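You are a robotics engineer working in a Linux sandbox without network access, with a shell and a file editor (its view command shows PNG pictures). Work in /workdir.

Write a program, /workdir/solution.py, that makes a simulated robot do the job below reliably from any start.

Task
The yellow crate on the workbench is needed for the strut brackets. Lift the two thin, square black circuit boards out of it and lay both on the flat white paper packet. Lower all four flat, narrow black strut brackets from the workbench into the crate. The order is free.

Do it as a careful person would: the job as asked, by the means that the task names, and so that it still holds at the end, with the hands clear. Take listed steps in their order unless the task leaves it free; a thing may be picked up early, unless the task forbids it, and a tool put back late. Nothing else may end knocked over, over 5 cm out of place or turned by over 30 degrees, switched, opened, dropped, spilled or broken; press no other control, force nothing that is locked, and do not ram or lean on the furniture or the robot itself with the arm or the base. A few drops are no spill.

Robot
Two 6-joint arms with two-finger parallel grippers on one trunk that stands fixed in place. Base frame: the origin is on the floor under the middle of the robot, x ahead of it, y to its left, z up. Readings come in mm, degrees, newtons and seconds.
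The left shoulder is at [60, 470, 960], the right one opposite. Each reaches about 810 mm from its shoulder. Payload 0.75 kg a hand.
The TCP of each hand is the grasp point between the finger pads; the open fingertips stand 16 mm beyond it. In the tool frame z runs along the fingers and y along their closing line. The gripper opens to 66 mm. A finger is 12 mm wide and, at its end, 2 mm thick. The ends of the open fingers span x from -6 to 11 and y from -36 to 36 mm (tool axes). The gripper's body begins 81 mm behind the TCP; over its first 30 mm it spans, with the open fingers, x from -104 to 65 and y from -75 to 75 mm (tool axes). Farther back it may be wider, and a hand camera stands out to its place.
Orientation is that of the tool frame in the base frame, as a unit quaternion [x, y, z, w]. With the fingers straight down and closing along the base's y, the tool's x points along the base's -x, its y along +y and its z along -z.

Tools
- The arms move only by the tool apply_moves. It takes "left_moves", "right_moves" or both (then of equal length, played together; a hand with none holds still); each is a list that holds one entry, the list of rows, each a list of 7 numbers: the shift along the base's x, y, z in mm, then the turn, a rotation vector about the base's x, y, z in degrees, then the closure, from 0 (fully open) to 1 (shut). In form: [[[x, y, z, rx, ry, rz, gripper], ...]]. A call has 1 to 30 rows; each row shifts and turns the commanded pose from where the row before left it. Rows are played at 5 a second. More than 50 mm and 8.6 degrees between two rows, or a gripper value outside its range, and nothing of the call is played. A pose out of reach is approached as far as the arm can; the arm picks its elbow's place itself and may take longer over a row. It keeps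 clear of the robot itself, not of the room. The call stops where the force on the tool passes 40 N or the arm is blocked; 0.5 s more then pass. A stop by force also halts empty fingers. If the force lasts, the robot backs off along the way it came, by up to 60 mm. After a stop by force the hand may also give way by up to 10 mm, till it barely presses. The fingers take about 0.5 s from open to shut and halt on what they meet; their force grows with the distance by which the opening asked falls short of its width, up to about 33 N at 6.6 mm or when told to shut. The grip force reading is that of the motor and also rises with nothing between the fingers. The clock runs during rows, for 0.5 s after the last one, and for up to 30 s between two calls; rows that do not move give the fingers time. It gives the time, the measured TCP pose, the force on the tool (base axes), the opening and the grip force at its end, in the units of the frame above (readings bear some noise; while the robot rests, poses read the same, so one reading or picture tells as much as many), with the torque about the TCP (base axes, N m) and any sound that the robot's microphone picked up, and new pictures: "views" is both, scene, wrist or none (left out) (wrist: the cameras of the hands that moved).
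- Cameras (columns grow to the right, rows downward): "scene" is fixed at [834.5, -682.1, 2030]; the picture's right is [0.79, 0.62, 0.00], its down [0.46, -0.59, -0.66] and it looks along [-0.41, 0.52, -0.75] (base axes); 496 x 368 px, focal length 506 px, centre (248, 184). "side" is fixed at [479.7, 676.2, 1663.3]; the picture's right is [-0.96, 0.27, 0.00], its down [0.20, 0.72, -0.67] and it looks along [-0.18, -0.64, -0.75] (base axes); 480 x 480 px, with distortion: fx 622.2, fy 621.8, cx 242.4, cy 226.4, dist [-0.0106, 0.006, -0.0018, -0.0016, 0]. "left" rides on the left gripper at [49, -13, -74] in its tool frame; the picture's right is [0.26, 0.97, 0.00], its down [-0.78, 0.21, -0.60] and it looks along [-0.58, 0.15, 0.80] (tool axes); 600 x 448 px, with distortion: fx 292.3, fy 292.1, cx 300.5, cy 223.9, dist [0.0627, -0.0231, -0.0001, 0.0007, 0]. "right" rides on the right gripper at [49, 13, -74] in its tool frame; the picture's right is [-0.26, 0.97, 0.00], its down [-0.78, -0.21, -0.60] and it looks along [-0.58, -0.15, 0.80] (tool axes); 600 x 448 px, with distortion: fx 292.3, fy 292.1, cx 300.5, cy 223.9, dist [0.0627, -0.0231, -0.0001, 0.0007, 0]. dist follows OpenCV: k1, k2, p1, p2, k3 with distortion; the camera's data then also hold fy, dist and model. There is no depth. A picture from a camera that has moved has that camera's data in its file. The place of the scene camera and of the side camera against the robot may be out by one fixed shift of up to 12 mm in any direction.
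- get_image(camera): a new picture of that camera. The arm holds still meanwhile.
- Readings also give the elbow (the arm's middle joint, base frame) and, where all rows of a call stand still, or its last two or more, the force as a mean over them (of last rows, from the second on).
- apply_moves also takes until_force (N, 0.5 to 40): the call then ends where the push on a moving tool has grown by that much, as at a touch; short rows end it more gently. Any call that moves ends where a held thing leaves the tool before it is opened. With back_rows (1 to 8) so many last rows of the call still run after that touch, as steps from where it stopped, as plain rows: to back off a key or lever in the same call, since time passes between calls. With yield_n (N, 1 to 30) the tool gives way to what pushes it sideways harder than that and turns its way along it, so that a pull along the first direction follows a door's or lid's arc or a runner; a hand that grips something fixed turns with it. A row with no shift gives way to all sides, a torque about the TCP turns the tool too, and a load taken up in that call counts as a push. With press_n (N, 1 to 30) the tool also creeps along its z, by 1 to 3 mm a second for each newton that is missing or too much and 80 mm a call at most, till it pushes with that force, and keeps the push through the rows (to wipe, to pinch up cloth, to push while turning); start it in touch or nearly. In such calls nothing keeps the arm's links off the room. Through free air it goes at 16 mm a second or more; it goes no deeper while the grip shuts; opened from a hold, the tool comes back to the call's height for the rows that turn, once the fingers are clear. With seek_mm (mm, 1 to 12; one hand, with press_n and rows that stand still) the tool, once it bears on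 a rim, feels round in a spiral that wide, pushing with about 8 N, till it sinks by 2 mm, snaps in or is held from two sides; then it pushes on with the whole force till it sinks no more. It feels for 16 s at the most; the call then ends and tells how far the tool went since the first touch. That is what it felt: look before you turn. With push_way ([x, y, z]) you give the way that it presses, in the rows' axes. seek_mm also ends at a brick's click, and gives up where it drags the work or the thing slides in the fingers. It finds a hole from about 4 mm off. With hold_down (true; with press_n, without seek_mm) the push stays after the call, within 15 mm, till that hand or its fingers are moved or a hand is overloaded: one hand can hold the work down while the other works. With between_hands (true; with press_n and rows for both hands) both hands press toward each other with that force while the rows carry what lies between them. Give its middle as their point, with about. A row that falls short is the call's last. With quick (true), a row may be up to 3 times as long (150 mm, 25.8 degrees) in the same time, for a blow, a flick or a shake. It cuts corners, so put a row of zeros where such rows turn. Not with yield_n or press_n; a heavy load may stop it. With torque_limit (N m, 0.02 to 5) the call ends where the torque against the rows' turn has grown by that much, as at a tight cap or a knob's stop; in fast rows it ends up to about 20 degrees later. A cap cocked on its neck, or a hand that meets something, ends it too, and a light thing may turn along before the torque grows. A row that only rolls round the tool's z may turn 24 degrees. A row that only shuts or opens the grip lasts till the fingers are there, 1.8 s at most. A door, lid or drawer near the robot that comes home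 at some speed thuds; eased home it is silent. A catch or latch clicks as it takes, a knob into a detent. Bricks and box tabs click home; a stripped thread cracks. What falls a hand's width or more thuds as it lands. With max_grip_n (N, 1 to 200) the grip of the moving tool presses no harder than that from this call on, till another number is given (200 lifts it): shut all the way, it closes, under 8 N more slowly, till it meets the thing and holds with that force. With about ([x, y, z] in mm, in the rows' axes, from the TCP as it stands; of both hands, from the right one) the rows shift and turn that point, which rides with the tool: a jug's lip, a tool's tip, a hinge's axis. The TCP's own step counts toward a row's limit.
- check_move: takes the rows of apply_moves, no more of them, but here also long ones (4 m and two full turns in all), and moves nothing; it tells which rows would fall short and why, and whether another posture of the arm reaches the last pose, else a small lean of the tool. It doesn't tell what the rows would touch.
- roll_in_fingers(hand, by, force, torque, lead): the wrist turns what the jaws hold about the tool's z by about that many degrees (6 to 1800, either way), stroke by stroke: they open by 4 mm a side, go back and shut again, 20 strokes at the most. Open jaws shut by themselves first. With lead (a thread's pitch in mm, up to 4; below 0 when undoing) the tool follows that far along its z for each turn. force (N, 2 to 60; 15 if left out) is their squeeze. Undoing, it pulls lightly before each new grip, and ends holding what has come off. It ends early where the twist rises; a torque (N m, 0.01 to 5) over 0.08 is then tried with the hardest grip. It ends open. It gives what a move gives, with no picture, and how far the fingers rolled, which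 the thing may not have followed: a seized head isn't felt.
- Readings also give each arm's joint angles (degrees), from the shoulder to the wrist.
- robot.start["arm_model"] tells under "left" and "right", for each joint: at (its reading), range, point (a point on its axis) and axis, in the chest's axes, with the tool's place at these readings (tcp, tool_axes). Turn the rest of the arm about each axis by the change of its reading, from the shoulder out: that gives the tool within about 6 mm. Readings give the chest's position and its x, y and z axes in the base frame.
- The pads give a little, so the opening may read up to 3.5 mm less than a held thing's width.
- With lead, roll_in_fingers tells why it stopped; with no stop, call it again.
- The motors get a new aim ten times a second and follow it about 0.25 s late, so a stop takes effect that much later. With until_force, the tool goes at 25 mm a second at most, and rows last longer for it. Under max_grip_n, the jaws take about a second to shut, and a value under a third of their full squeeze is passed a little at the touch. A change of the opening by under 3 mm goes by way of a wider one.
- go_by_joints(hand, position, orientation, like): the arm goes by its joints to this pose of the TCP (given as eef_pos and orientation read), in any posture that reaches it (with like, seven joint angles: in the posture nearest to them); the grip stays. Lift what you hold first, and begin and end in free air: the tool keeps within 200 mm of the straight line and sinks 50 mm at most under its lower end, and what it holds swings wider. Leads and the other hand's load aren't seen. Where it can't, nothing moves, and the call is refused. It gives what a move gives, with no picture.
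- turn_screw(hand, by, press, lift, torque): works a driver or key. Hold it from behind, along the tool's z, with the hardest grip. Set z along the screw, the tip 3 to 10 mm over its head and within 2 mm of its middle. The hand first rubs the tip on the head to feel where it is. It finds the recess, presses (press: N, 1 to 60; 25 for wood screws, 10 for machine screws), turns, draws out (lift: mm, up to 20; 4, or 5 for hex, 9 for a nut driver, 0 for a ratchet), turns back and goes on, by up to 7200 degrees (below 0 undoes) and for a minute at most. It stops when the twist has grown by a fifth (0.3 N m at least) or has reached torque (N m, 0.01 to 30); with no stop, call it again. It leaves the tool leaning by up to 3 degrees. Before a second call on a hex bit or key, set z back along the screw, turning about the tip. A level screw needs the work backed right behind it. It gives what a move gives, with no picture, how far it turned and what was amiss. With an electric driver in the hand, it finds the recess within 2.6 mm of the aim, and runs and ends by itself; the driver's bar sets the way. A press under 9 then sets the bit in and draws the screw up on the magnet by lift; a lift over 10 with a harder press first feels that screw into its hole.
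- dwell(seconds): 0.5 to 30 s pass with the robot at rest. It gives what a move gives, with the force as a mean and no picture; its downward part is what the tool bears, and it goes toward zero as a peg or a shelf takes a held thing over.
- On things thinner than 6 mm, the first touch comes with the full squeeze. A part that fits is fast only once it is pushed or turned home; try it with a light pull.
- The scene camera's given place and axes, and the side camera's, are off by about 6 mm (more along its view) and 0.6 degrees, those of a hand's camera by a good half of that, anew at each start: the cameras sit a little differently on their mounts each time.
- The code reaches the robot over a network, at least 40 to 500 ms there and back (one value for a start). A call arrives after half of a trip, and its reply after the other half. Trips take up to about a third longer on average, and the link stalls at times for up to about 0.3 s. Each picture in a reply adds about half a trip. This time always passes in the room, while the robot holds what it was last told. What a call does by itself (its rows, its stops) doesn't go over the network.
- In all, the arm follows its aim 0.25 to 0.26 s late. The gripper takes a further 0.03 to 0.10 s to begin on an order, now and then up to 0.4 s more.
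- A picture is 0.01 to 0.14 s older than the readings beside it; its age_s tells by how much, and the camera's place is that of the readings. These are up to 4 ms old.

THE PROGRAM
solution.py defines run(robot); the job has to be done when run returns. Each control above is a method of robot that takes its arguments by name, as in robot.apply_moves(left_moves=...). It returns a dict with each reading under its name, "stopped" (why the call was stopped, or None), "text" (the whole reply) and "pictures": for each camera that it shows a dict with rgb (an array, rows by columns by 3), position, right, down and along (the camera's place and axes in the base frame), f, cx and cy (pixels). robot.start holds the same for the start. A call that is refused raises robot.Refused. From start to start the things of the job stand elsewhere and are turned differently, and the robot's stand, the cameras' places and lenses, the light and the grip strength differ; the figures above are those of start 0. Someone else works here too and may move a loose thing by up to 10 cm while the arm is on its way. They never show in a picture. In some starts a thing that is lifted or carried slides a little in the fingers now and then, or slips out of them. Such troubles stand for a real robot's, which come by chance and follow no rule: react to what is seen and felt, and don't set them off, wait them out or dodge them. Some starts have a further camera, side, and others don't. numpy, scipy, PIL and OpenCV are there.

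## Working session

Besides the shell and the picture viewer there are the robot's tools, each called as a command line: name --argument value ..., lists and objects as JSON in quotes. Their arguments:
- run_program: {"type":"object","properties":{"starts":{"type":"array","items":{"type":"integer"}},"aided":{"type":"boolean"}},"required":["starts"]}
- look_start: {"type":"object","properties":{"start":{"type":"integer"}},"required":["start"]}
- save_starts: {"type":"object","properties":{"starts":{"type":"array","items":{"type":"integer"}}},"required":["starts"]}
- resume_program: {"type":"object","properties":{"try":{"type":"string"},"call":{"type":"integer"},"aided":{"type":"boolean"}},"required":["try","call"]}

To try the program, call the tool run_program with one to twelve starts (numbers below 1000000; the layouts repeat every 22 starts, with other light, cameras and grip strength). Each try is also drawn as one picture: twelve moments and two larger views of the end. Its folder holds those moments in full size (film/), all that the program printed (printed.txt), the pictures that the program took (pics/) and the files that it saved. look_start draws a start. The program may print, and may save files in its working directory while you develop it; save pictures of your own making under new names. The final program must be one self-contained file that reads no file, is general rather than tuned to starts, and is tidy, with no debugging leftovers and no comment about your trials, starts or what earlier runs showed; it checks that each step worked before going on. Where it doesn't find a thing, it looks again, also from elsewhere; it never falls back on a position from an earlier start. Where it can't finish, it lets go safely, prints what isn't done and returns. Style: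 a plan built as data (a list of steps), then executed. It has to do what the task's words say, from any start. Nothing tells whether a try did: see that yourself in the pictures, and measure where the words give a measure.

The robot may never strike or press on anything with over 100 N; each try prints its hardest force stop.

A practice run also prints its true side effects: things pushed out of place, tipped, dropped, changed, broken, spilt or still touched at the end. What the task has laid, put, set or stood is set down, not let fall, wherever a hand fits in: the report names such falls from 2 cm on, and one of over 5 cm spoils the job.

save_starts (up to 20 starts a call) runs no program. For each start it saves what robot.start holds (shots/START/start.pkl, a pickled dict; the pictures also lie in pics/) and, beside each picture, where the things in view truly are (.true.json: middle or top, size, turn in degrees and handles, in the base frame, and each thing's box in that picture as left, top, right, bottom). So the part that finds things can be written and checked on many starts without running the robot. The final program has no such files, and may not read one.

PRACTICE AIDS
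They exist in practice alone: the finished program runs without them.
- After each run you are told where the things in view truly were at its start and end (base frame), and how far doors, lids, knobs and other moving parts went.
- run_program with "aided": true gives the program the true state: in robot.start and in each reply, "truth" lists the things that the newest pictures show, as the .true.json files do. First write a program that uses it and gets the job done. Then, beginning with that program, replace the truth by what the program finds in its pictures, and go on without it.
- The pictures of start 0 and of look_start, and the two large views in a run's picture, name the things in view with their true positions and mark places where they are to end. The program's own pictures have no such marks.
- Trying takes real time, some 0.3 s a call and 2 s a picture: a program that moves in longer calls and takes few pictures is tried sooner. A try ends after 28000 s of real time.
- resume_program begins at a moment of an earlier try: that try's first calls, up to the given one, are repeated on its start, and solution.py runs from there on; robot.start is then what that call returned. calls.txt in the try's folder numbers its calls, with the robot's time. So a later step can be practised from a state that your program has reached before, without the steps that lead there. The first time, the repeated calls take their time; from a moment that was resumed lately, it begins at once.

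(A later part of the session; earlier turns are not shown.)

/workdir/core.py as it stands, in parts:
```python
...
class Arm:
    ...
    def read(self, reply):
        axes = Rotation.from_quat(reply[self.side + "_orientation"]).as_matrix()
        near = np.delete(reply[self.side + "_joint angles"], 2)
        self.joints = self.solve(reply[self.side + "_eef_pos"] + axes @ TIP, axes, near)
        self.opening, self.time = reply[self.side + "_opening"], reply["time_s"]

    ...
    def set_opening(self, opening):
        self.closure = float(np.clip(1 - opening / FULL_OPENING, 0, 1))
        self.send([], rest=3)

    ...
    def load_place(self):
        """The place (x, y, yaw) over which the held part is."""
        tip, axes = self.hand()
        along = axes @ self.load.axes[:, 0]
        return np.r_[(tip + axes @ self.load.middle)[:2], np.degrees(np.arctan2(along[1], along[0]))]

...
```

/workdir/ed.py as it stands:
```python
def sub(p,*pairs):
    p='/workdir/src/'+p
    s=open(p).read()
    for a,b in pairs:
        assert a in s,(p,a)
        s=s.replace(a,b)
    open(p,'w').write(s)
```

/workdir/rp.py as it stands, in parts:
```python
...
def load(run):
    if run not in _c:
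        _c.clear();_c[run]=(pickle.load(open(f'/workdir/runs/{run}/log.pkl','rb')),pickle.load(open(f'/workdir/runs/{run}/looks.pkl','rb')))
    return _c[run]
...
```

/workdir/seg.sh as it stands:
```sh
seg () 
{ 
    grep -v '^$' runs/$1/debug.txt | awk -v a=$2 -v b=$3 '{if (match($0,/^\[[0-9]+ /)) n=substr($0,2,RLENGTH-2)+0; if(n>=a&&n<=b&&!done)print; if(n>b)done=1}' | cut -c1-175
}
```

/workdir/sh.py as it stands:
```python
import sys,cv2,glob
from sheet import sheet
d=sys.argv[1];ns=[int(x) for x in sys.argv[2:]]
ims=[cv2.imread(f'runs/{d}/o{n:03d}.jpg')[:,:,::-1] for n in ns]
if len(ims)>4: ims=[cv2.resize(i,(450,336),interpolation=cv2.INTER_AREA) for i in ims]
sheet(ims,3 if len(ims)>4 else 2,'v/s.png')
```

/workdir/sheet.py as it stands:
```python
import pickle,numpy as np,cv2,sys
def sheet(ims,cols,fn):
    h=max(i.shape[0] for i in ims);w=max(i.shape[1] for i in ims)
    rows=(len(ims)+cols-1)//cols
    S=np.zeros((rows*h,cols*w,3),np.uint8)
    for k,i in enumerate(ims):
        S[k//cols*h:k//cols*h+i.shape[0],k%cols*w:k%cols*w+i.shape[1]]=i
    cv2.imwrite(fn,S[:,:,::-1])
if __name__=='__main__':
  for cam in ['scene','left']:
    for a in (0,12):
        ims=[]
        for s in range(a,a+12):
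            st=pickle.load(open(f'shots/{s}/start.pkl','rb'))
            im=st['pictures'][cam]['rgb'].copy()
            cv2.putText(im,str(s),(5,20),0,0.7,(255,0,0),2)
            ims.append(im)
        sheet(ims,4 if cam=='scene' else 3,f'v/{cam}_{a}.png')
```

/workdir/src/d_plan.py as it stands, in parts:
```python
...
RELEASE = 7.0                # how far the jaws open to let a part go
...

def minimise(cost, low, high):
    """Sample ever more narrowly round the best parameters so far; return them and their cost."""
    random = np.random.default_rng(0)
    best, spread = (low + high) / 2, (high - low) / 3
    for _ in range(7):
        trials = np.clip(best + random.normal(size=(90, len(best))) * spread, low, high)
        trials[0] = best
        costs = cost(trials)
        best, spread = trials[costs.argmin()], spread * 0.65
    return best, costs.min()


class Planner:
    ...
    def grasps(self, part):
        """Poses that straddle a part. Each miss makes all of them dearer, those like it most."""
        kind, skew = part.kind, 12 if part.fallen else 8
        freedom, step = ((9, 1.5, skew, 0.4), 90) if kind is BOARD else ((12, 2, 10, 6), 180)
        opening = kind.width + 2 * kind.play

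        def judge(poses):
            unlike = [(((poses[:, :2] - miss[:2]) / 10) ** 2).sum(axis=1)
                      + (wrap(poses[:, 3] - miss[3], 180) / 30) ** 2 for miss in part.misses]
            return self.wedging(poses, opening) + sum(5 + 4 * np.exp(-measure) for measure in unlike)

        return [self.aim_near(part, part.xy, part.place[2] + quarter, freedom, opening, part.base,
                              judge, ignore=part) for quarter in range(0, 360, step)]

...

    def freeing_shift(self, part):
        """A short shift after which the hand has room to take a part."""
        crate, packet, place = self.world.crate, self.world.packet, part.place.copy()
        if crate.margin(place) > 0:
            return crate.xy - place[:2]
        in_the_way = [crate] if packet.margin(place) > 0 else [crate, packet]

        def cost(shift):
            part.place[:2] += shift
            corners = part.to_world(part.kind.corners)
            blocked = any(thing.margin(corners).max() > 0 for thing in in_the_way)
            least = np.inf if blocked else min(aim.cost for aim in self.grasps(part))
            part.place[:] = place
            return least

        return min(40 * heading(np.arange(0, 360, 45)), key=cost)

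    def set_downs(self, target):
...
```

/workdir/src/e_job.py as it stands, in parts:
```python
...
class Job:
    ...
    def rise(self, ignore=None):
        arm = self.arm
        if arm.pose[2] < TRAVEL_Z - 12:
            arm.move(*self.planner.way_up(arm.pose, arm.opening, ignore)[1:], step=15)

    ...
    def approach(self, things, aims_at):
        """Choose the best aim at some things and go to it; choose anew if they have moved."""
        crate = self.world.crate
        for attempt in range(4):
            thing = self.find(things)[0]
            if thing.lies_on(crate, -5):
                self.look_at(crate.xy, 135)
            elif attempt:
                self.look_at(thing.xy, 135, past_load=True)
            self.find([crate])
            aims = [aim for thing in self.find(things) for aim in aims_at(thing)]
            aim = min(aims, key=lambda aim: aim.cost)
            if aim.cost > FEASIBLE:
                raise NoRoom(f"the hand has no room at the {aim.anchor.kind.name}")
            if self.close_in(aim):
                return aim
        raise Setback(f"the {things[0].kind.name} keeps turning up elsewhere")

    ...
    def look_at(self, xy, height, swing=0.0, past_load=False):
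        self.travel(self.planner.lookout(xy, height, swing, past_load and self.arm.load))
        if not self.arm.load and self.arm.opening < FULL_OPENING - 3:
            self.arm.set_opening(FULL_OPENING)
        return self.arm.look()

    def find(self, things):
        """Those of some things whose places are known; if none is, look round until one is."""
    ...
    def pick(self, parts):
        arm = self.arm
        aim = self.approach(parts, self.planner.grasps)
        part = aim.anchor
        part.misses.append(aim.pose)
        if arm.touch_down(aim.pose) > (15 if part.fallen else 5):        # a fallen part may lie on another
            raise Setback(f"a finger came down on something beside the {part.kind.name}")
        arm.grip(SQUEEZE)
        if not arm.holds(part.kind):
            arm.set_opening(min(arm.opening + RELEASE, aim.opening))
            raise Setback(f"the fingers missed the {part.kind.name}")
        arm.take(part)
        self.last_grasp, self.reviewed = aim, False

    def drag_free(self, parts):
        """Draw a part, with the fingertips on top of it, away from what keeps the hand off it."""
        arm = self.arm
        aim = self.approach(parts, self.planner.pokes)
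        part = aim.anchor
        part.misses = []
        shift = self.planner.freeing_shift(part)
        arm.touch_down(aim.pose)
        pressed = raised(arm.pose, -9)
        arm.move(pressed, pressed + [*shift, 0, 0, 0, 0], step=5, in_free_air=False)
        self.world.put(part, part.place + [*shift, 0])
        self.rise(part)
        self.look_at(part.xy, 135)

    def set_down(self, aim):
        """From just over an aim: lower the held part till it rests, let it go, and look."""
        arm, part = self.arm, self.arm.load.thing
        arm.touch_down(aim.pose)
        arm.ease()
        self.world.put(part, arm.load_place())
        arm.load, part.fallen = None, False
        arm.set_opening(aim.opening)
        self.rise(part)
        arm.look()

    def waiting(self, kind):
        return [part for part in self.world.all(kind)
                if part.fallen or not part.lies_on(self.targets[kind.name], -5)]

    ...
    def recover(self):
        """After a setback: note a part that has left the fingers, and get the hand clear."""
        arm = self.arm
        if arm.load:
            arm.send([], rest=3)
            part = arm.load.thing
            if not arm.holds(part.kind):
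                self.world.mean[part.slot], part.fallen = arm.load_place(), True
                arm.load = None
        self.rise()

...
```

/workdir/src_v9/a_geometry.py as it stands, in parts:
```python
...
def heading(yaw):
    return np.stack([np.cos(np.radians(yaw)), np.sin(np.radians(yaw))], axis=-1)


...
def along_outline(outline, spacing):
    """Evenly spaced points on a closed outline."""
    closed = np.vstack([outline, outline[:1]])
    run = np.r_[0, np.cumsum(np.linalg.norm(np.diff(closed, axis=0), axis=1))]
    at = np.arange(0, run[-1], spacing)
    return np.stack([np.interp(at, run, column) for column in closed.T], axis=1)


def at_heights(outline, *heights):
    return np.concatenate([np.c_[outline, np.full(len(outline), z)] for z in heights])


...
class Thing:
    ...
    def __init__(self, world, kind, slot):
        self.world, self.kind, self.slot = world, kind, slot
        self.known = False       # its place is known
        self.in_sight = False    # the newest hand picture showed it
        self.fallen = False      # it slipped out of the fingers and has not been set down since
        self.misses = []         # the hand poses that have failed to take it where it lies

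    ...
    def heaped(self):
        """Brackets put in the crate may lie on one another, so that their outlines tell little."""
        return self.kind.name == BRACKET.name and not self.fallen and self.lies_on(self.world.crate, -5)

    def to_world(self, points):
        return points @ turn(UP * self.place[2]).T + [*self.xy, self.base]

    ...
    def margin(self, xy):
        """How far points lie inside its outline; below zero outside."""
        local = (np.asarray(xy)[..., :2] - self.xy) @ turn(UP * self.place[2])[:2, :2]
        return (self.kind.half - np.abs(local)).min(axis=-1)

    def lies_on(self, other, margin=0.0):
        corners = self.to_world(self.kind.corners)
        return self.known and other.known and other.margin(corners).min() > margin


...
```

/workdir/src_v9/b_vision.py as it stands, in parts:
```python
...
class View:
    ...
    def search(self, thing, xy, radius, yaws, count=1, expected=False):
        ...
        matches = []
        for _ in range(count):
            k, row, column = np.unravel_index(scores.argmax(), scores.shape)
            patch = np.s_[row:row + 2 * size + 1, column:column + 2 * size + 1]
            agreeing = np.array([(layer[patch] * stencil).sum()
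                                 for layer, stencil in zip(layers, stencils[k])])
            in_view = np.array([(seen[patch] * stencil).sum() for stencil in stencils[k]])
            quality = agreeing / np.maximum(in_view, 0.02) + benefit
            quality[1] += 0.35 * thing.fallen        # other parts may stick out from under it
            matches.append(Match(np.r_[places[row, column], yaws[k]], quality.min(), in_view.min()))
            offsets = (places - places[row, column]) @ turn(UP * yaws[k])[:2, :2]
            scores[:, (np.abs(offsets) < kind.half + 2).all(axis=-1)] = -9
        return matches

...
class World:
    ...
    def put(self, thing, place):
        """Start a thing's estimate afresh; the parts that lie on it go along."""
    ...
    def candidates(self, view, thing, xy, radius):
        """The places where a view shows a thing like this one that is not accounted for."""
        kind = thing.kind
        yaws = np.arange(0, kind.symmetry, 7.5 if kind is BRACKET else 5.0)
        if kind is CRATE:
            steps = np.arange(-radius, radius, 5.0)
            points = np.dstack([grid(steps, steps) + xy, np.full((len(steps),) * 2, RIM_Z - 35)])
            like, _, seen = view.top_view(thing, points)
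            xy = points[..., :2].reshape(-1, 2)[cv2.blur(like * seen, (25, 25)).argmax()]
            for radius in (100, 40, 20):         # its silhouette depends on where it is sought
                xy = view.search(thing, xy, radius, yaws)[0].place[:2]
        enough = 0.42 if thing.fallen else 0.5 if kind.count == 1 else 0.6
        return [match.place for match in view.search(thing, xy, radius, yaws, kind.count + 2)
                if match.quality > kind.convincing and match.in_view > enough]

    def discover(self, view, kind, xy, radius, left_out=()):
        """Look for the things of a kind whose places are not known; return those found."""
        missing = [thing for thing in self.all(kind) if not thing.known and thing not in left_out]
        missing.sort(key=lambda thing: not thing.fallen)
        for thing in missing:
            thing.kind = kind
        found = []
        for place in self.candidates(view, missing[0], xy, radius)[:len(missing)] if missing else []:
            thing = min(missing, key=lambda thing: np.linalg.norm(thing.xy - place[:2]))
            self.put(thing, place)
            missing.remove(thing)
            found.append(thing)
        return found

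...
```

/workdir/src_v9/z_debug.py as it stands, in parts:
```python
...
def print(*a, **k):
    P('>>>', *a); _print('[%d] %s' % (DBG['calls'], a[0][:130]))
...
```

View /workdir/runs/045_start200/film.png

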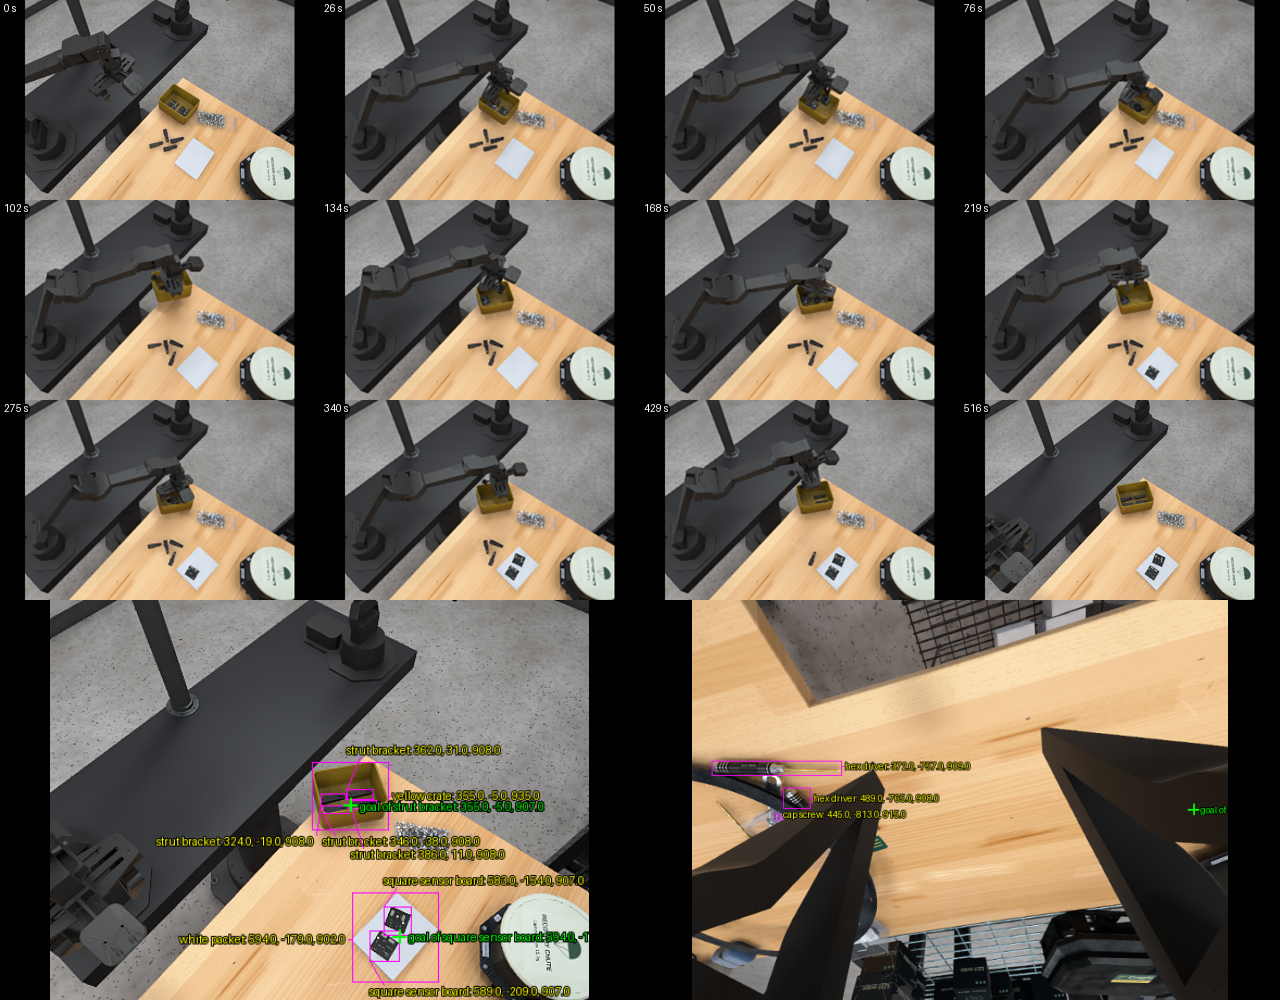

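```bash
cd /workdir && python3 - <<'E'
import pickle,numpy as np
L=pickle.load(open('runs/045_start200/log.pkl','rb'))
for n in range(51,60):
    name,k,r=L[n]
    rows=k.get('right_moves')
    print(n,name,len(rows[0]) if rows else '', r.get('time_s'), r.get('right_eef_pos'), r.get('right_wrist_force'), r.get('right_opening'), r.get('right_grasp_force'))
print(L[54][2]['text'][:900])
p=np.array(L[53][2]['right_eef_pos'])
print((p+np.cumsum(np.array(L[54][1]['right_moves'][0])[:,:3],0)).round())
E
ls runs/045_start200/film; python3 sh.py 045_start200 9 12 13 14
```

```text
51 apply_moves 2 86.2 [358.0, -25.6, 919.8] [-12.6, -16.8, 8.1] 49.0 0.0
52 apply_moves 6 89.2 [359.1, -25.1, 920.0] [-4.7, -7.1, 11.0] 39.2 9.9
53 apply_moves 9 92.0 [357.8, -25.4, 1007.8] [16.6, 23.6, 6.7] 39.2 9.3
54 apply_moves 24 96.2 [461.3, -150.1, 966.5] [15.5, 12.8, 2.9] 28.1 0.1
55 apply_moves 3 97.4 [460.6, -150.8, 965.4] [9.5, 7.1, 0.0] 9.4 3.7
56 apply_moves 5 99.2 [459.4, -153.6, 1005.3] [3.4, 2.0, -12.4] 5.4 13.3
57 apply_moves 9 101.6 [364.2, -51.4, 1051.5] [-15.0, -22.2, -15.7] 5.4 13.7
58 apply_moves 3 104.3 [364.0, -52.1, 1049.7] [-9.5, -13.3, -8.4] 65.9 0.1
59 get_image  None None None None None
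time_s: 96.2
left_eef_pos: [301.3, 470.1, 1157.1]
left_orientation: [0.0, 1.0, 0.0, -0.003]
left_wrist_force: [1.0, -0.4, 0.4]
left_ft_torque: [-0.02, 0.01, 0.03]
left_opening: 65.9
left_grasp_force: 0.1
left_joint angles: [-0.1, -19.1, 0.0, 90.8, 0.0, 108.8, -0.1]
left_elbow: [18.1, 470.0, 1262.9]
right_eef_pos: [461.3, -150.1, 966.5]
right_orientation: [-0.061, 0.996, 0.044, 0.053]
right_wrist_force: [15.5, 12.8, 2.9]
right_ft_torque: [-0.18, 0.0, -0.02]
right_opening: 28.1
right_grasp_force: 0.1
right_joint angles: [38.3, 26.8, 0.0, 70.3, 0.8, 75.1, 31.0]
right_elbow: [208.0, -352.8, 1200.9]
right joints allow a turn about the tool's z of: [140.0, -200.0]
chest position: [-0.0, -0.1, 960.0]
chest axes: [[1.0, 0.0, 0.0001], [0.0, 1.0, 0.0], [-0.0001, 0.0, 1.0]]
stopped in row 18 (right hand): the held thing left the tool; the commanded pose is now the measured one
[[ 359.  -24. 1000.]
 [ 359.  -43. 1008.]
 [ 360.  -61. 1008.]
 [ 360.  -79. 1008.]
 [ 361.  -97. 1007.]
 [ 362. -115. 1007.]
 [ 377. -118.  989.]
 [ 381. -120.  970.]
 [ 386. -122.  955.]
 [ 390. -123.  939.]
 [ 406. -127.  932.]
 [ 418. -133.  932.]
 [ 431. -138.  932.]
 [ 445. -143.  932.]
 [ 458. -149.  931.]
 [ 472. -154.  931.]
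 [ 485. -159.  931.]
 [ 498. -165.  931.]
 [ 511. -170.  931.]
 [ 525. -175.  931.]
 [ 538. -180.  931.]
 [ 551. -186.  931.]
 [ 564. -191.  930.]
 [ 564. -191.  930.]]
00_0s.png
01_26s.png
02_50s.png
03_76s.png
04_102s.png
05_134s.png
06_168s.png
07_219s.png
08_275s.png
09_340s.png
10_429s.png
11_516s.png
```

View /workdir/v/s.png

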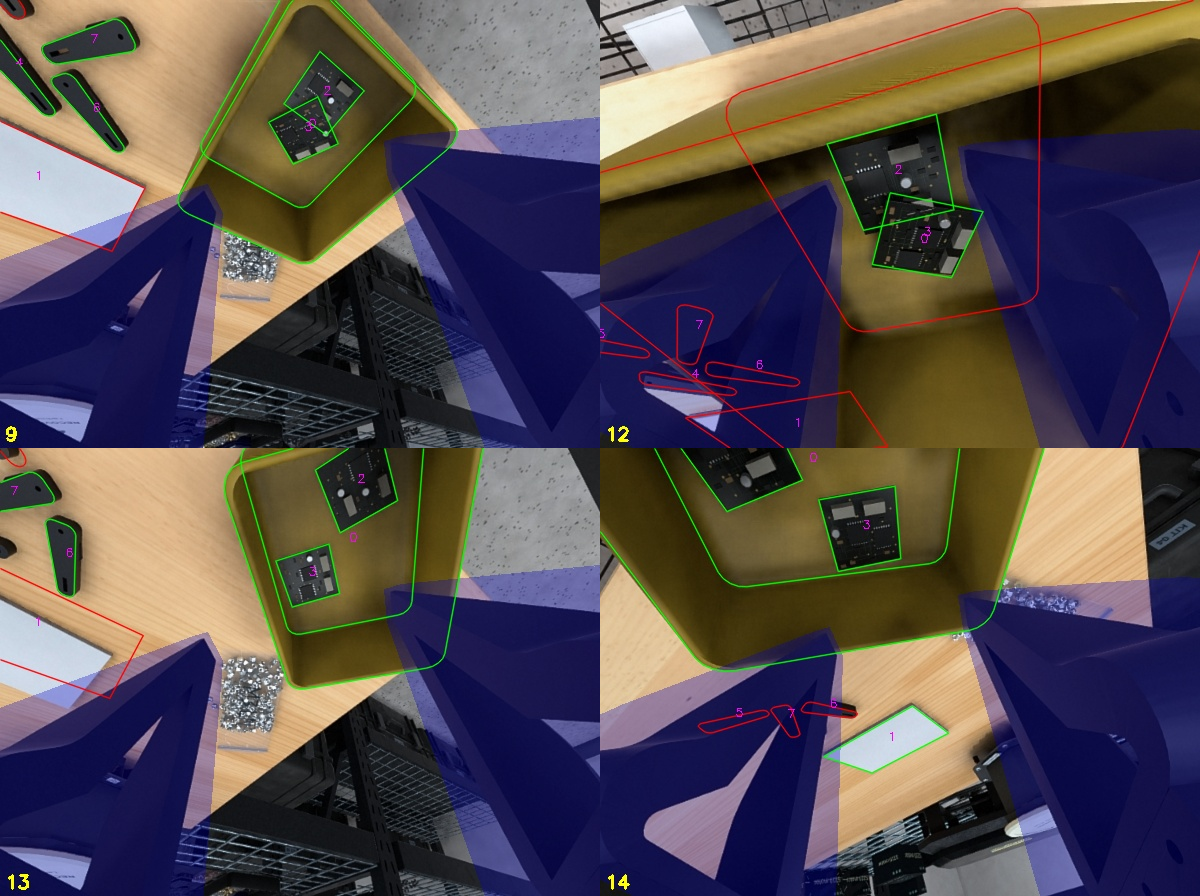

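View /workdir/runs/045_start200/film/04_102s.png

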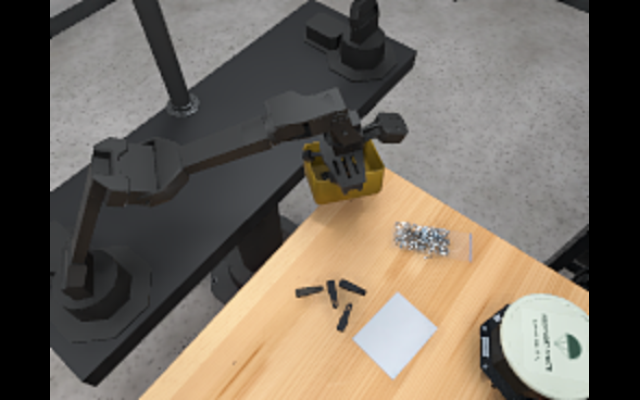

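```bash
cd /workdir && python3 - <<'E'
import pickle,numpy as np,glob
for d in sorted(glob.glob('runs/0[34]*')):
    try: txt=open(d+'/debug.txt').read()
    except Exception: continue
    if 'left the tool' not in txt: continue
    try: L=pickle.load(open(d+'/log.pkl','rb'))
    except Exception: continue
    for n,(name,k,r) in enumerate(L):
        if r.get('stopped') and 'left the tool' in r['stopped']:
            s='left' if 'left_moves' in k else 'right'
            print(d[5:],n,r['stopped'][11:18],'z',r[s+'_eef_pos'][2],[ (q[2].get(s+'_opening'),q[2].get(s+'_grasp_force')) for q in L[n:n+3]])
E
```

```text
030_start0 107 row 5 ( z 1055.7 [(27.9, 0.0), (0.0, 0.0), (0.0, 21.6)]
030_start48 76 row 4 ( z 969.8 [(27.0, 0.2), (0.3, 0.0), (0.0, 0.0)]
030_start6 51 row 9 ( z 997.4 [(24.5, 0.1), (0.0, 0.6), (0.0, 0.6)]
030_start6 68 row 1 ( z 1005.2 [(18.0, 0.0), (0.0, 20.0), (0.0, 21.0)]
031_start60 25 row 8 ( z 1018.7 [(27.4, 0.1), (9.1, 0.1), (0.0, 25.6)]
031_start60 69 row 24  z 938.0 [(27.4, 0.0), (9.1, 0.0), (0.0, 25.9)]
032_start73 54 row 13  z 963.7 [(28.0, 0.0), (4.0, 0.1), (0.0, 19.8)]
032_start77 58 row 23  z 945.4 [(27.5, 0.1), (9.9, 0.1), (0.0, 25.9)]
035_start81 54 row 3 ( z 934.4 [(28.3, 0.1), (10.1, 0.0), (0.0, 16.5)]
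038_start7079 56 row 8 ( z 989.1 [(27.5, 0.0), (9.0, 0.1), (0.0, 26.0)]
041_start205 56 row 22  z 935.4 [(27.7, 0.0), (9.9, 0.2), (0.0, 24.5)]
043_start322 61 row 15  z 947.5 [(18.6, 0.0), (0.0, 16.3), (0.0, 16.6)]
043_start322 79 row 11  z 952.3 [(18.9, 0.1), (0.0, 16.4), (0.0, 16.3)]
044_start207 102 row 3 ( z 940.1 [(23.2, 0.0), (0.0, 1.0), (0.0, 2.0)]
044_start218 93 row 4 ( z 939.0 [(13.2, 0.1), (0.0, 19.7), (0.0, 19.8)]
045_start200 54 row 18  z 966.5 [(28.1, 0.1), (9.4, 3.7), (5.4, 13.3)]
045_start205 61 row 5 ( z 1017.9 [(27.7, 0.0), (9.1, 0.2), (0.0, 26.1)]
045_start206 64 row 6 ( z 968.4 [(28.0, 0.0), (10.0, 0.1), (0.0, 18.4)]
045_start210 52 row 5 ( z 953.6 [(27.3, 0.0), (8.7, 0.1), (0.0, 25.8)]
045_start210 72 row 5 ( z 958.1 [(27.4, 0.1), (8.7, 0.0), (0.0, 26.0)]
045_start210 90 row 5 ( z 956.5 [(27.9, 0.0), (4.6, 0.1), (0.0, 20.6)]
045_start210 110 row 5 ( z 956.1 [(33.4, 0.1), (15.4, 0.1), (0.0, 25.6)]
045_start218 46 row 23  z 951.3 [(22.8, 0.0), (0.0, 8.0), (0.0, 8.3)]
045_start220 121 row 4 ( z 954.8 [(27.8, 0.1), (7.0, 0.1), (0.0, 1.0)]
045_start220 138 row 4 ( z 954.1 [(27.8, 0.1), (3.2, 0.0), (0.0, 23.9)]
045_start220 156 row 5 ( z 967.1 [(27.2, 0.1), (6.8, 0.0), (0.0, 25.6)]
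045_start220 202 row 4 ( z 936.0 [(27.5, 0.2), (0.0, 25.6), (0.0, 26.0)]
```

```bash
cd /workdir && source seg.sh && for a in "220 28 205" "205 28 63" "206 43 66" "218 29 50"; do set -- $a; echo == $1; seg 045_start$1 $2 $3 | grep -v ' move \|settled\|opening' | grep -v 'look [0-9]* \[.* 9[0-9][0-9] ' | cut -c1-120; done
```

```text
== 220
[28 55s] >>> lay board 1 on the packet: test drop
[32 61s] look 9 [ 280  202 1035  -50   -4    1] sk-sssss cr0.90/0.73 bo0.53/1.00 br0.67/0.96 br0.72/0.86 br0.81/0.52 br0
[43 81s]  aim board 3 [ 308.6  203.7  905.  -132.4    3.4   -0.1] cost 3.8
[45 84s]   touch 8.9 off [ 0.5  1.8  8.9 -0.2  0.2  1.2] lead [ 2.  -0.4 -0.4] F [-10.0, 7.7, 19.9]
[45 84s] >>> lay board 1 on the packet: a finger came down on something beside the board
[49 92s] look 13 [ 281  199 1034  -50   -3    0] sk-sssss cr0.87/0.73 bo0.47/1.00 br0.68/0.92 br0.75/0.80 br0.88/0.45 br
[57 107s]  aim board 3 [315.6 213.1 905.2  47.4   5.7  -0. ] cost 10.8
[59 111s]   touch 8.4 off [-0.3 -1.3  8.4  0.1  0.2 -1. ] lead [ 2.3 -0.  -0.5] F [-8.5, 10.1, 23.0]
[59 111s] >>> lay board 1 on the packet: a finger came down on something beside the board
[63 120s] look 17 [ 283  201 1033  -51   -4    0] sk-sssss cr0.89/0.74 bo0.45/1.00 br0.67/0.94 br0.77/0.83 br0.81/0.52 b
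[71 135s]  aim board 3 [ 302.7  199.4  905.5 -132.8    8.8   -0.1] cost 16.9
[73 139s]   touch 8.2 off [-0.   2.   8.2 -0.5  0.3  1. ] lead [ 1.9  0.3 -0.8] F [-10.3, 12.0, 20.8]
[73 139s] >>> lay board 1 on the packet: a finger came down on something beside the board
[77 147s] look 21 [ 282  200 1034  -50   -3    0] sk-sssss cr0.89/0.72 bo0.44/1.00 br0.70/0.90 br0.74/0.83 br0.83/0.50 b
[79 149s] look 22 [ 281  201 1036  -50   -4    0] sk-sssss cr0.91/0.75 bo0.42/1.00 br0.68/0.93 br0.75/0.82 br0.84/0.50 b
[88 166s]  aim board 3 [306.2 209.8 909.3 -42.7   7.7   0.5] cost 0.0
[90 169s]   touch 5.6 off [ 0.5  1.4  5.6 -0.1  0.8  0.1] lead [ 2.2 -0.6  0.1] F [-3.7, 5.5, 21.6]
[95 178s]   discovered board 2 [309.2 205.8 -45. ]
[95 178s] look 26 [ 281  203 1033  -50   -4    1] skskssss cr0.91/0.74 br0.68/0.97 br0.74/0.83 br0.81/0.50 br0.74/1.00
[95 178s] >>> dragged to [[309.0, 206.0, -43.0], [292.0, 188.0, -43.0]]
[95 178s] >>> lay board 1 on the packet: the hand has no room at the board
[97 180s] look 27 [ 281  201 1035  -50   -4    0] skssssss cr0.91/0.74 bo0.89/0.62 bo0.67/0.65 br0.65/0.91 br0.75/0.80 b
[109 203s] look 31 [ 281  199 1035  -51   -3    0] skssssss cr0.89/0.74 bo0.85/0.75 bo0.83/0.70 br0.68/0.96 br0.75/0.81 
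[117 218s]  aim board 2 [316.  213.3 905.3  46.7   5.9  -0.2] cost 6.1
[119 222s]   touch -0.0 off [ 0.2 -0.1 -0.   0.4  0.3 -0.3] lead [ 1.2 -0.5  0.2] F [-5.3, 6.4, 11.1]
[120 225s]   grip 39.5 9.8 [315.7 214.  905.   46.9   6.2  -0. ]
[121 225s]   STOP stopped in row 4 (left hand): the held thing left the tool; the commanded pose is now the measured one
[121 227s] >>> lay board 1 on the packet: stopped in row 4 (left hand): the held thing left the tool; the commanded pose
[126 237s]   discovered board 2 [310.8 206.2 -45. ]
[126 237s] look 35 [ 281  203 1035  -50   -3    0] skskssss cr0.90/0.75 br0.68/0.90 br0.73/0.83 br0.81/0.53 br0.72/1.00
[134 252s]  aim board 2 [318.6 211.7 905.2  46.1   6.2   0.1] cost 6.6
[136 256s]   touch -0.3 off [ 1.  -0.3 -0.3  0.1  0.2  0.2] lead [ 0.9 -0.8  0. ] F [-8.4, 6.1, 12.0]
[137 259s]   grip 39.5 9.7 [320.  212.3 904.7  46.1   6.4   0.3]
[138 259s]   STOP stopped in row 4 (left hand): the held thing left the tool; the commanded pose is now the measured one
[138 260s] >>> lay board 1 on the packet: stopped in row 4 (left hand): the held thing left the tool; the commanded pose
[143 271s]   discovered board 2 [311.4 206.1 -45. ]
[143 271s] look 39 [ 284  199 1036  -50   -3    0] skskssss cr0.90/0.75 br0.69/0.89 br0.77/0.77 br0.82/0.48 br0.73/1.00
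[152 287s]  aim board 2 [319.4 212.3 905.3  46.1   5.9   0.2] cost 9.2
[154 291s]   touch 0.4 off [ 1.   0.3  0.4  0.3  0.3 -0.3] lead [ 1.2 -1.1  0.3] F [0.4, -0.4, 17.0]
[155 294s]   grip 39.5 9.8 [319.3 213.7 905.6  46.3   6.3   0.1]
[156 294s]   STOP stopped in row 5 (left hand): the held thing left the tool; the commanded pose is now the measured one
[156 296s] >>> lay board 1 on the packet: stopped in row 5 (left hand): the held thing left the tool; the commanded pose
[161 306s]   discovered board 2 [321.8 210.7 -50. ]
[161 306s] look 43 [ 286  202 1034  -50   -3    1] skssssss cr0.91/0.74 bo0.77/1.00 br0.68/0.91 br0.81/0.73 br0.86/0.43 
[170 323s]  aim board 2 [323.  211.5 905.5  46.    9.2   0.1] cost 4.2
[172 327s]   touch 0.8 off [-0.6 -0.5  0.8 -0.4 -0.  -0.6] lead [ 1. -1.  0.] F [-7.8, 8.3, 13.2]
[173 329s]   grip 39.2 10.2 [323.8 211.1 906.2  45.3   9.4  -0.4]
[179 342s]  aim packet 1 [550.9 244.3 906.5 -23.2   8.9  -0.1] cost 0.0
[182 346s]   touch -0.9 off [ 4.1 -0.4 -0.9  0.4  0.1 -0. ] lead [ 1.4 -2.4  1.6] F [-11.6, 5.4, 7.7]
[186 351s] PLACED 297,185,46 521,253,-22 554,241,-22 285,179,-84 463,135,-82 411,125,-174 433,166,-80 440,83,-83
[189 356s] look 49 [ 283  198 1042  -50   -4    0] skksssss cr0.92/0.76 bo0.78/1.00 br0.67/0.94 br0.78/0.77 br0.80/0.45 
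[197 368s]  aim board 3 [287.1 173.5 904.9 -77.6   2.7   0. ] cost 9.6
[200 373s]   touch 1.4 off [1.1 0.9 1.4 0.3 0.7 0.1] lead [ 2.5 -2.2  2. ] F [-1.2, 6.3, 20.6]
[201 376s]   grip 40.0 9.8 [286.5 170.7 906.3 -77.7   3.5   0.1]
[202 376s]   STOP stopped in row 4 (left hand): the held thing left the tool; the commanded pose is now the measured one
[202 378s] >>> lay board 2 on the packet: stopped in row 4 (left hand): the held thing left the tool; the commanded pose
== 205
[28 48s] >>> lay board 1 on the packet: test drop
[32 53s] look 9 [ 367  -47 1035   54    7    0] ss-sssks cr0.83/0.71 pa0.91/0.40 bo0.44/1.00 br0.82/0.56 br0.75/0.95 br0
[40 65s]  aim board 3 [361.5 -21.5 905.3   1.6   6.8   0. ] cost 3.0
[42 68s]   touch 7.3 off [ 0.9  0.8  7.3 -0.3  0.7  0.8] lead [ 2.4 -1.4  0.8] F [0.7, 2.0, 18.8]
[42 68s] >>> lay board 1 on the packet: a finger came down on something beside the board
[46 74s] look 13 [ 365  -48 1041   54    7    0] ss-sssks cr0.86/0.73 pa0.92/0.42 bo0.43/1.00 br0.81/0.56 br0.76/0.98 br
[55 88s]  aim board 3 [369.  -21.6 905.5   1.4   9.6  -0. ] cost 11.3
[58 92s]   touch 0.3 off [ 0.7 -0.8  0.3 -0.1  0.2 -0.1] lead [ 1.9 -1.2  0.6] F [-10.2, -16.3, 9.3]
[59 94s]   grip 39.5 9.7 [369.8 -21.2 905.8   1.6   9.9  -0.1]
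[61 97s]   STOP stopped in row 5 (right hand): the held thing left the tool; the commanded pose is now the measured one 
[61 98s] >>> lay board 1 on the packet: stopped in row 5 (right hand): the held thing left the tool; the commanded pose 
== 206
[43 79s] >>> lay board 1 on the packet: test drop
[47 84s]   discovered board 2 [419.2 -15.   30. ]
[47 84s] look 12 [ 407  -61 1040   50   12    0] skssssss cr0.86/0.72 bo0.83/1.00 br0.76/0.98 br0.80/0.72 br0.74/0.82 br
[60 104s]  aim board 3 [475.6 -10.4 906.5  -0.2  21.7  -0.1] cost 8.8
[62 106s]   touch 1.8 off [ 0.9 -0.   1.8 -0.1  0.3  0.3] lead [ 2.3 -2.4  1.2] F [-7.1, -9.0, 10.2]
[63 109s]   grip 39.5 9.4 [478.   -9.8 908.3  -0.5  22.6   0.1]
[64 109s]   STOP stopped in row 6 (right hand): the held thing left the tool; the commanded pose is now the measured one
[64 111s] >>> lay board 1 on the packet: stopped in row 6 (right hand): the held thing left the tool; the commanded pose
== 218
[29 56s] >>> lay board 1 on the packet: test drop
[33 62s]   discovered board 2 [410.1 -23.7  10. ]
[33 62s] look 9 [ 359  -57 1039   53    6    1] skssskss cr0.86/0.67 bo0.89/1.00 br0.78/0.95 br0.84/0.96 br0.85/0.71
[41 76s]  aim board 3 [363.9 -22.4 905.1   0.9   4.3  -0. ] cost 3.0
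[43 80s]   touch 1.4 off [ 0.2 -0.5  1.4  0.2  0.3  0.3] lead [ 2.  -1.4  0.6] F [-12.2, -16.6, 10.0]
[44 82s]   grip 39.2 12.1 [364.9 -23.4 906.4   1.1   4.7   0.1]
[46 85s]   STOP stopped in row 23 (right hand): the held thing left the tool; the commanded pose is now the measured one
[46 91s] >>> lay board 1 on the packet: stopped in row 23 (right hand): the held thing left the tool; the commanded pose
```

```bash
cd /workdir && cat sh.py; python3 - <<'E'
import cv2,numpy as np
ims=[cv2.imread('runs/045_start%d/o%03d.jpg'%a) for a in [(220,9),(220,26),(220,35),(205,9),(210,9),(210,13)]]
cv2.imwrite('v/s.png',np.vstack([np.hstack(ims[:3]),np.hstack(ims[3:])]))
E
```

```text
import sys,cv2,glob
from sheet import sheet
d=sys.argv[1];ns=[int(x) for x in sys.argv[2:]]
ims=[cv2.imread(f'runs/{d}/o{n:03d}.jpg')[:,:,::-1] for n in ns]
if len(ims)>4: ims=[cv2.resize(i,(450,336),interpolation=cv2.INTER_AREA) for i in ims]
sheet(ims,3 if len(ims)>4 else 2,'v/s.png')
```

View /workdir/v/s.png

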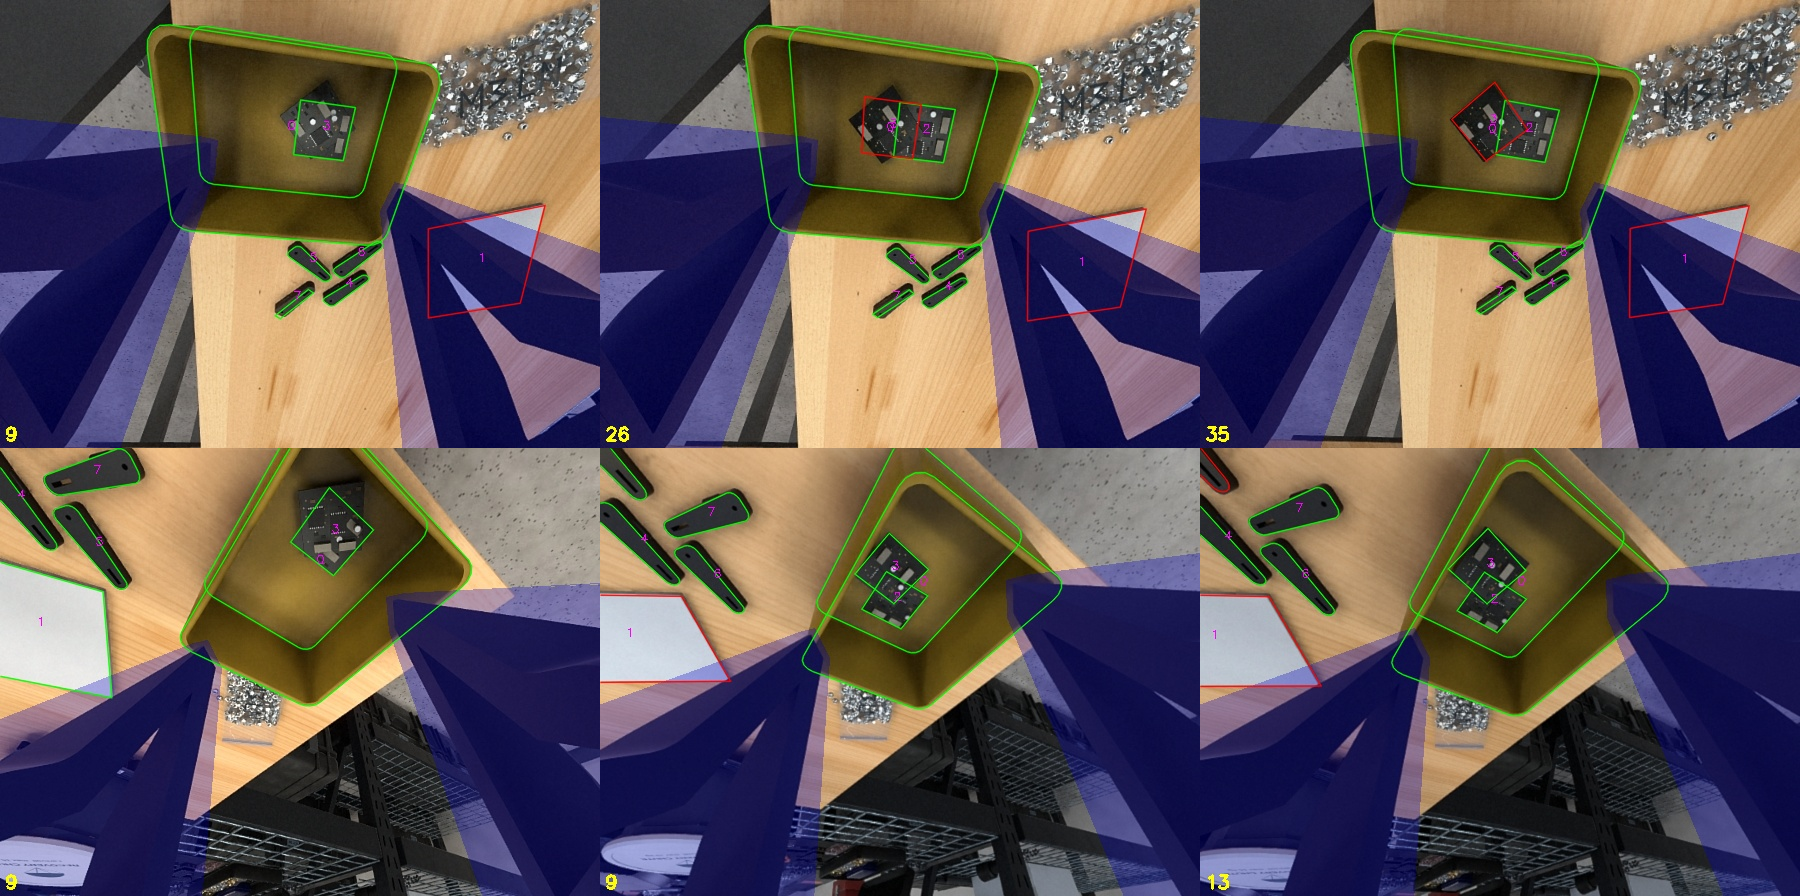

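```bash
cd /workdir && grep -n "fallen" src/[a-e]_*.py && python3 - <<'E'
from ed import sub
sub('a_geometry.py',
('''        self.fallen = False      # it slipped out of the fingers and has not been set down since
''','''        self.upset = 0.0         # when it last fell or was dragged, unless it has been set down since
'''),
('''and not self.fallen and self.lies_on(self.world.crate, -5)
''','''and not self.upset and self.lies_on(self.world.crate, -5)

    @property
    def covered(self):
        """Whether a part that was upset after it may lie on it."""
        outline = self.to_world(at_heights(along_outline(self.kind.outline, 4), 0))
        return any(part.known and part.upset > self.upset and part.margin(outline).max() > -1.5
                   for part in self.world.parts)
'''))
sub('b_vision.py',
('quality[1] += 0.35 * thing.fallen        # other','quality[1] += 0.35 * bool(thing.upset)       # other'),
('0.42 if thing.fallen else','0.42 if thing.upset else'),
('missing.sort(key=lambda thing: not thing.fallen)','missing.sort(key=lambda thing: -thing.upset)'))
sub('d_plan.py',
('12 if part.fallen else 8','12 if part.upset else 8'),
('''    def freeing_shift(self, part):
        """A short shift after which the hand has room to take a part."""
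        crate, packet, place = self.world.crate, self.world.packet, part.place.copy()
        if crate.margin(place) > 0:
            return crate.xy - place[:2]
        in_the_way = [crate] if packet.margin(place) > 0 else [crate, packet]
''','''    def freeing_shift(self, part, parts):
        """A short shift of one of some parts after which the hand has room to take one of them."""
        crate, packet, place = self.world.crate, self.world.packet, part.place.copy()
        shifts = 40 * heading(np.arange(0, 360, 45))
        in_the_way = [crate] if packet.margin(place) > 0 else [crate, packet]
        if crate.margin(place) > 0:
            shifts, in_the_way = crate.xy - place[:2] + np.outer([0, -30, 30], heading(crate.place[2])), []
        near = [other for other in parts if other.known and part.margin(other.xy) > -50]
'''),
('''            least = np.inf if blocked else min(aim.cost for aim in self.grasps(part))
''','''            least = np.inf if blocked else min(aim.cost for other in uppermost(near)
                                               for aim in self.grasps(other))
'''),
('''        return min(40 * heading(np.arange(0, 360, 45)), key=cost)
''','''        return min(shifts, key=cost)
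'''),
('''def minimise(''','''def uppermost(things):
    return [thing for thing in things if not thing.covered] or things


def minimise('''))
sub('e_job.py',
('''            aims = [aim for thing in self.find(things) for aim in aims_at(thing)]
''','''            aims = [aim for thing in uppermost(self.find(things)) for aim in aims_at(thing)]
'''),
('''(15 if part.fallen else 5):        # a fallen part may lie on another''','''(15 if part.upset else 5):         # an upset part may lie on another'''),
('''        part.misses = []
        shift = self.planner.freeing_shift(part)
''','''        part.misses, part.upset = [], arm.time
        shift = self.planner.freeing_shift(part, parts)
'''),
('''        self.world.put(part, part.place + [*shift, 0])
        self.rise(part)
        self.look_at(part.xy, 135)
''','''        part.place[:2] += shift
        part.known = False
        self.look_at(part.xy, 135)
'''),
('arm.load, part.fallen = None, False','arm.load, part.upset = None, 0.0'),
('if part.fallen or not part.lies_on','if part.upset or not part.lies_on'),
('''                self.world.mean[part.slot], part.fallen = arm.load_place(), True
                arm.load = None
''','''                part.place[:], part.upset, arm.load = arm.load_place(), arm.time, None
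                arm.set_opening(arm.opening + RELEASE)
'''))
E
grep -n "fallen" src/*.py *.py | grep -v "^core\|^final\|^solution" | head -20; sed -n '/def fetch/,/def transfer/p' src/e_job.py
```

```text
src/a_geometry.py:140:        self.fallen = False      # it slipped out of the fingers and has not been set down since
src/a_geometry.py:158:        return self.kind.name == BRACKET.name and not self.fallen and self.lies_on(self.world.crate, -5)
src/b_vision.py:183:            quality[1] += 0.35 * thing.fallen        # other parts may stick out from under it
src/b_vision.py:380:        enough = 0.42 if thing.fallen else 0.5 if kind.count == 1 else 0.6
src/b_vision.py:387:        missing.sort(key=lambda thing: not thing.fallen)
src/d_plan.py:102:        kind, skew = part.kind, 12 if part.fallen else 8
src/e_job.py:192:        if arm.touch_down(aim.pose) > (15 if part.fallen else 5):        # a fallen part may lie on another
src/e_job.py:221:        arm.load, part.fallen = None, False
src/e_job.py:228:                if part.fallen or not part.lies_on(self.targets[kind.name], -5)]
src/e_job.py:314:                self.world.mean[part.slot], part.fallen = arm.load_place(), True
t46.py:6:    v,w,a=look(run,n);t=w.things[3];t.fallen=True
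t46.py:10:    v,w,a=look(run,n);t=w.things[3];t.fallen=True
t47.py:1:"""board grasps in the crate: effect of the wedging cost, and fallen boards at any turn"""
t47.py:15:    b,o=w.all(BOARD);o.known=False;b.fallen=True;cs=[]
    def fetch(self, kind):
        """Pick up a part that waits, unless a fresh look shows that it is at its target after all."""
        self.find([self.targets[kind.name]])
        if self.waiting(kind):
            self.find(self.waiting(kind))
        if any(part.known for part in self.waiting(kind)):
            try:
                self.pick(self.waiting(kind))
            except NoRoom:
                self.drag_free(self.waiting(kind))
                raise

    def transfer(self, kind):
    def fetch_crate(self):
        if self.crate_home is None:
            self.crate_home = self.world.crate.xy
        self.slide_crate(self.planner.helpful_slide())

    def return_crate(self):
        crate = self.find([self.world.crate])[0]
        if np.linalg.norm(self.crate_home - crate.xy) > 10:
            self.slide_crate(self.crate_home - crate.xy)
        if np.linalg.norm(self.crate_home - crate.xy) < 12:
            self.crate_home = None

    def review(self):
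        """Look at the bench, the packet and the crate once more for parts that are astray."""
        world = self.world
        for xy, height in (((world.packet.xy + world.crate.xy) / 2, 190), (world.packet.xy, 120)):
            self.look_at(xy, height)
        self.find([world.packet])
        for board in world.all(BOARD):
            board.known = board.in_sight
        view = self.look_at(world.crate.xy, 170)
        self.find([world.crate])
        unseen = [bracket for bracket in world.all(BRACKET) if not bracket.in_sight]
        if unseen:
            for place in world.candidates(view, unseen[0], world.crate.xy, 220):
                if world.crate.margin(place) < -15 and unseen:
                    world.put(unseen.pop(), place)
        self.reviewed = True

    def recover(self):
        """After a setback: note a part that has left the fingers, and get the hand clear."""
        arm = self.arm
        if arm.load:
            arm.send([], rest=3)
            part = arm.load.thing
            if not arm.holds(part.kind):
                part.place[:], part.upset, arm.load = arm.load_place(), arm.time, None
                arm.set_opening(arm.opening + RELEASE)
        self.rise()

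    def withdraw(self):
        self.travel(self.arm.rest_pose)


@dataclass
class Step:
    name: str
    action: Callable
    is_done: Callable
    attempts: int = 3
    vital: bool = False      # nothing after it can be done without it
    deadline: float = np.inf


def make_plan(job):
    def transfers(kind, words, attempts):
```

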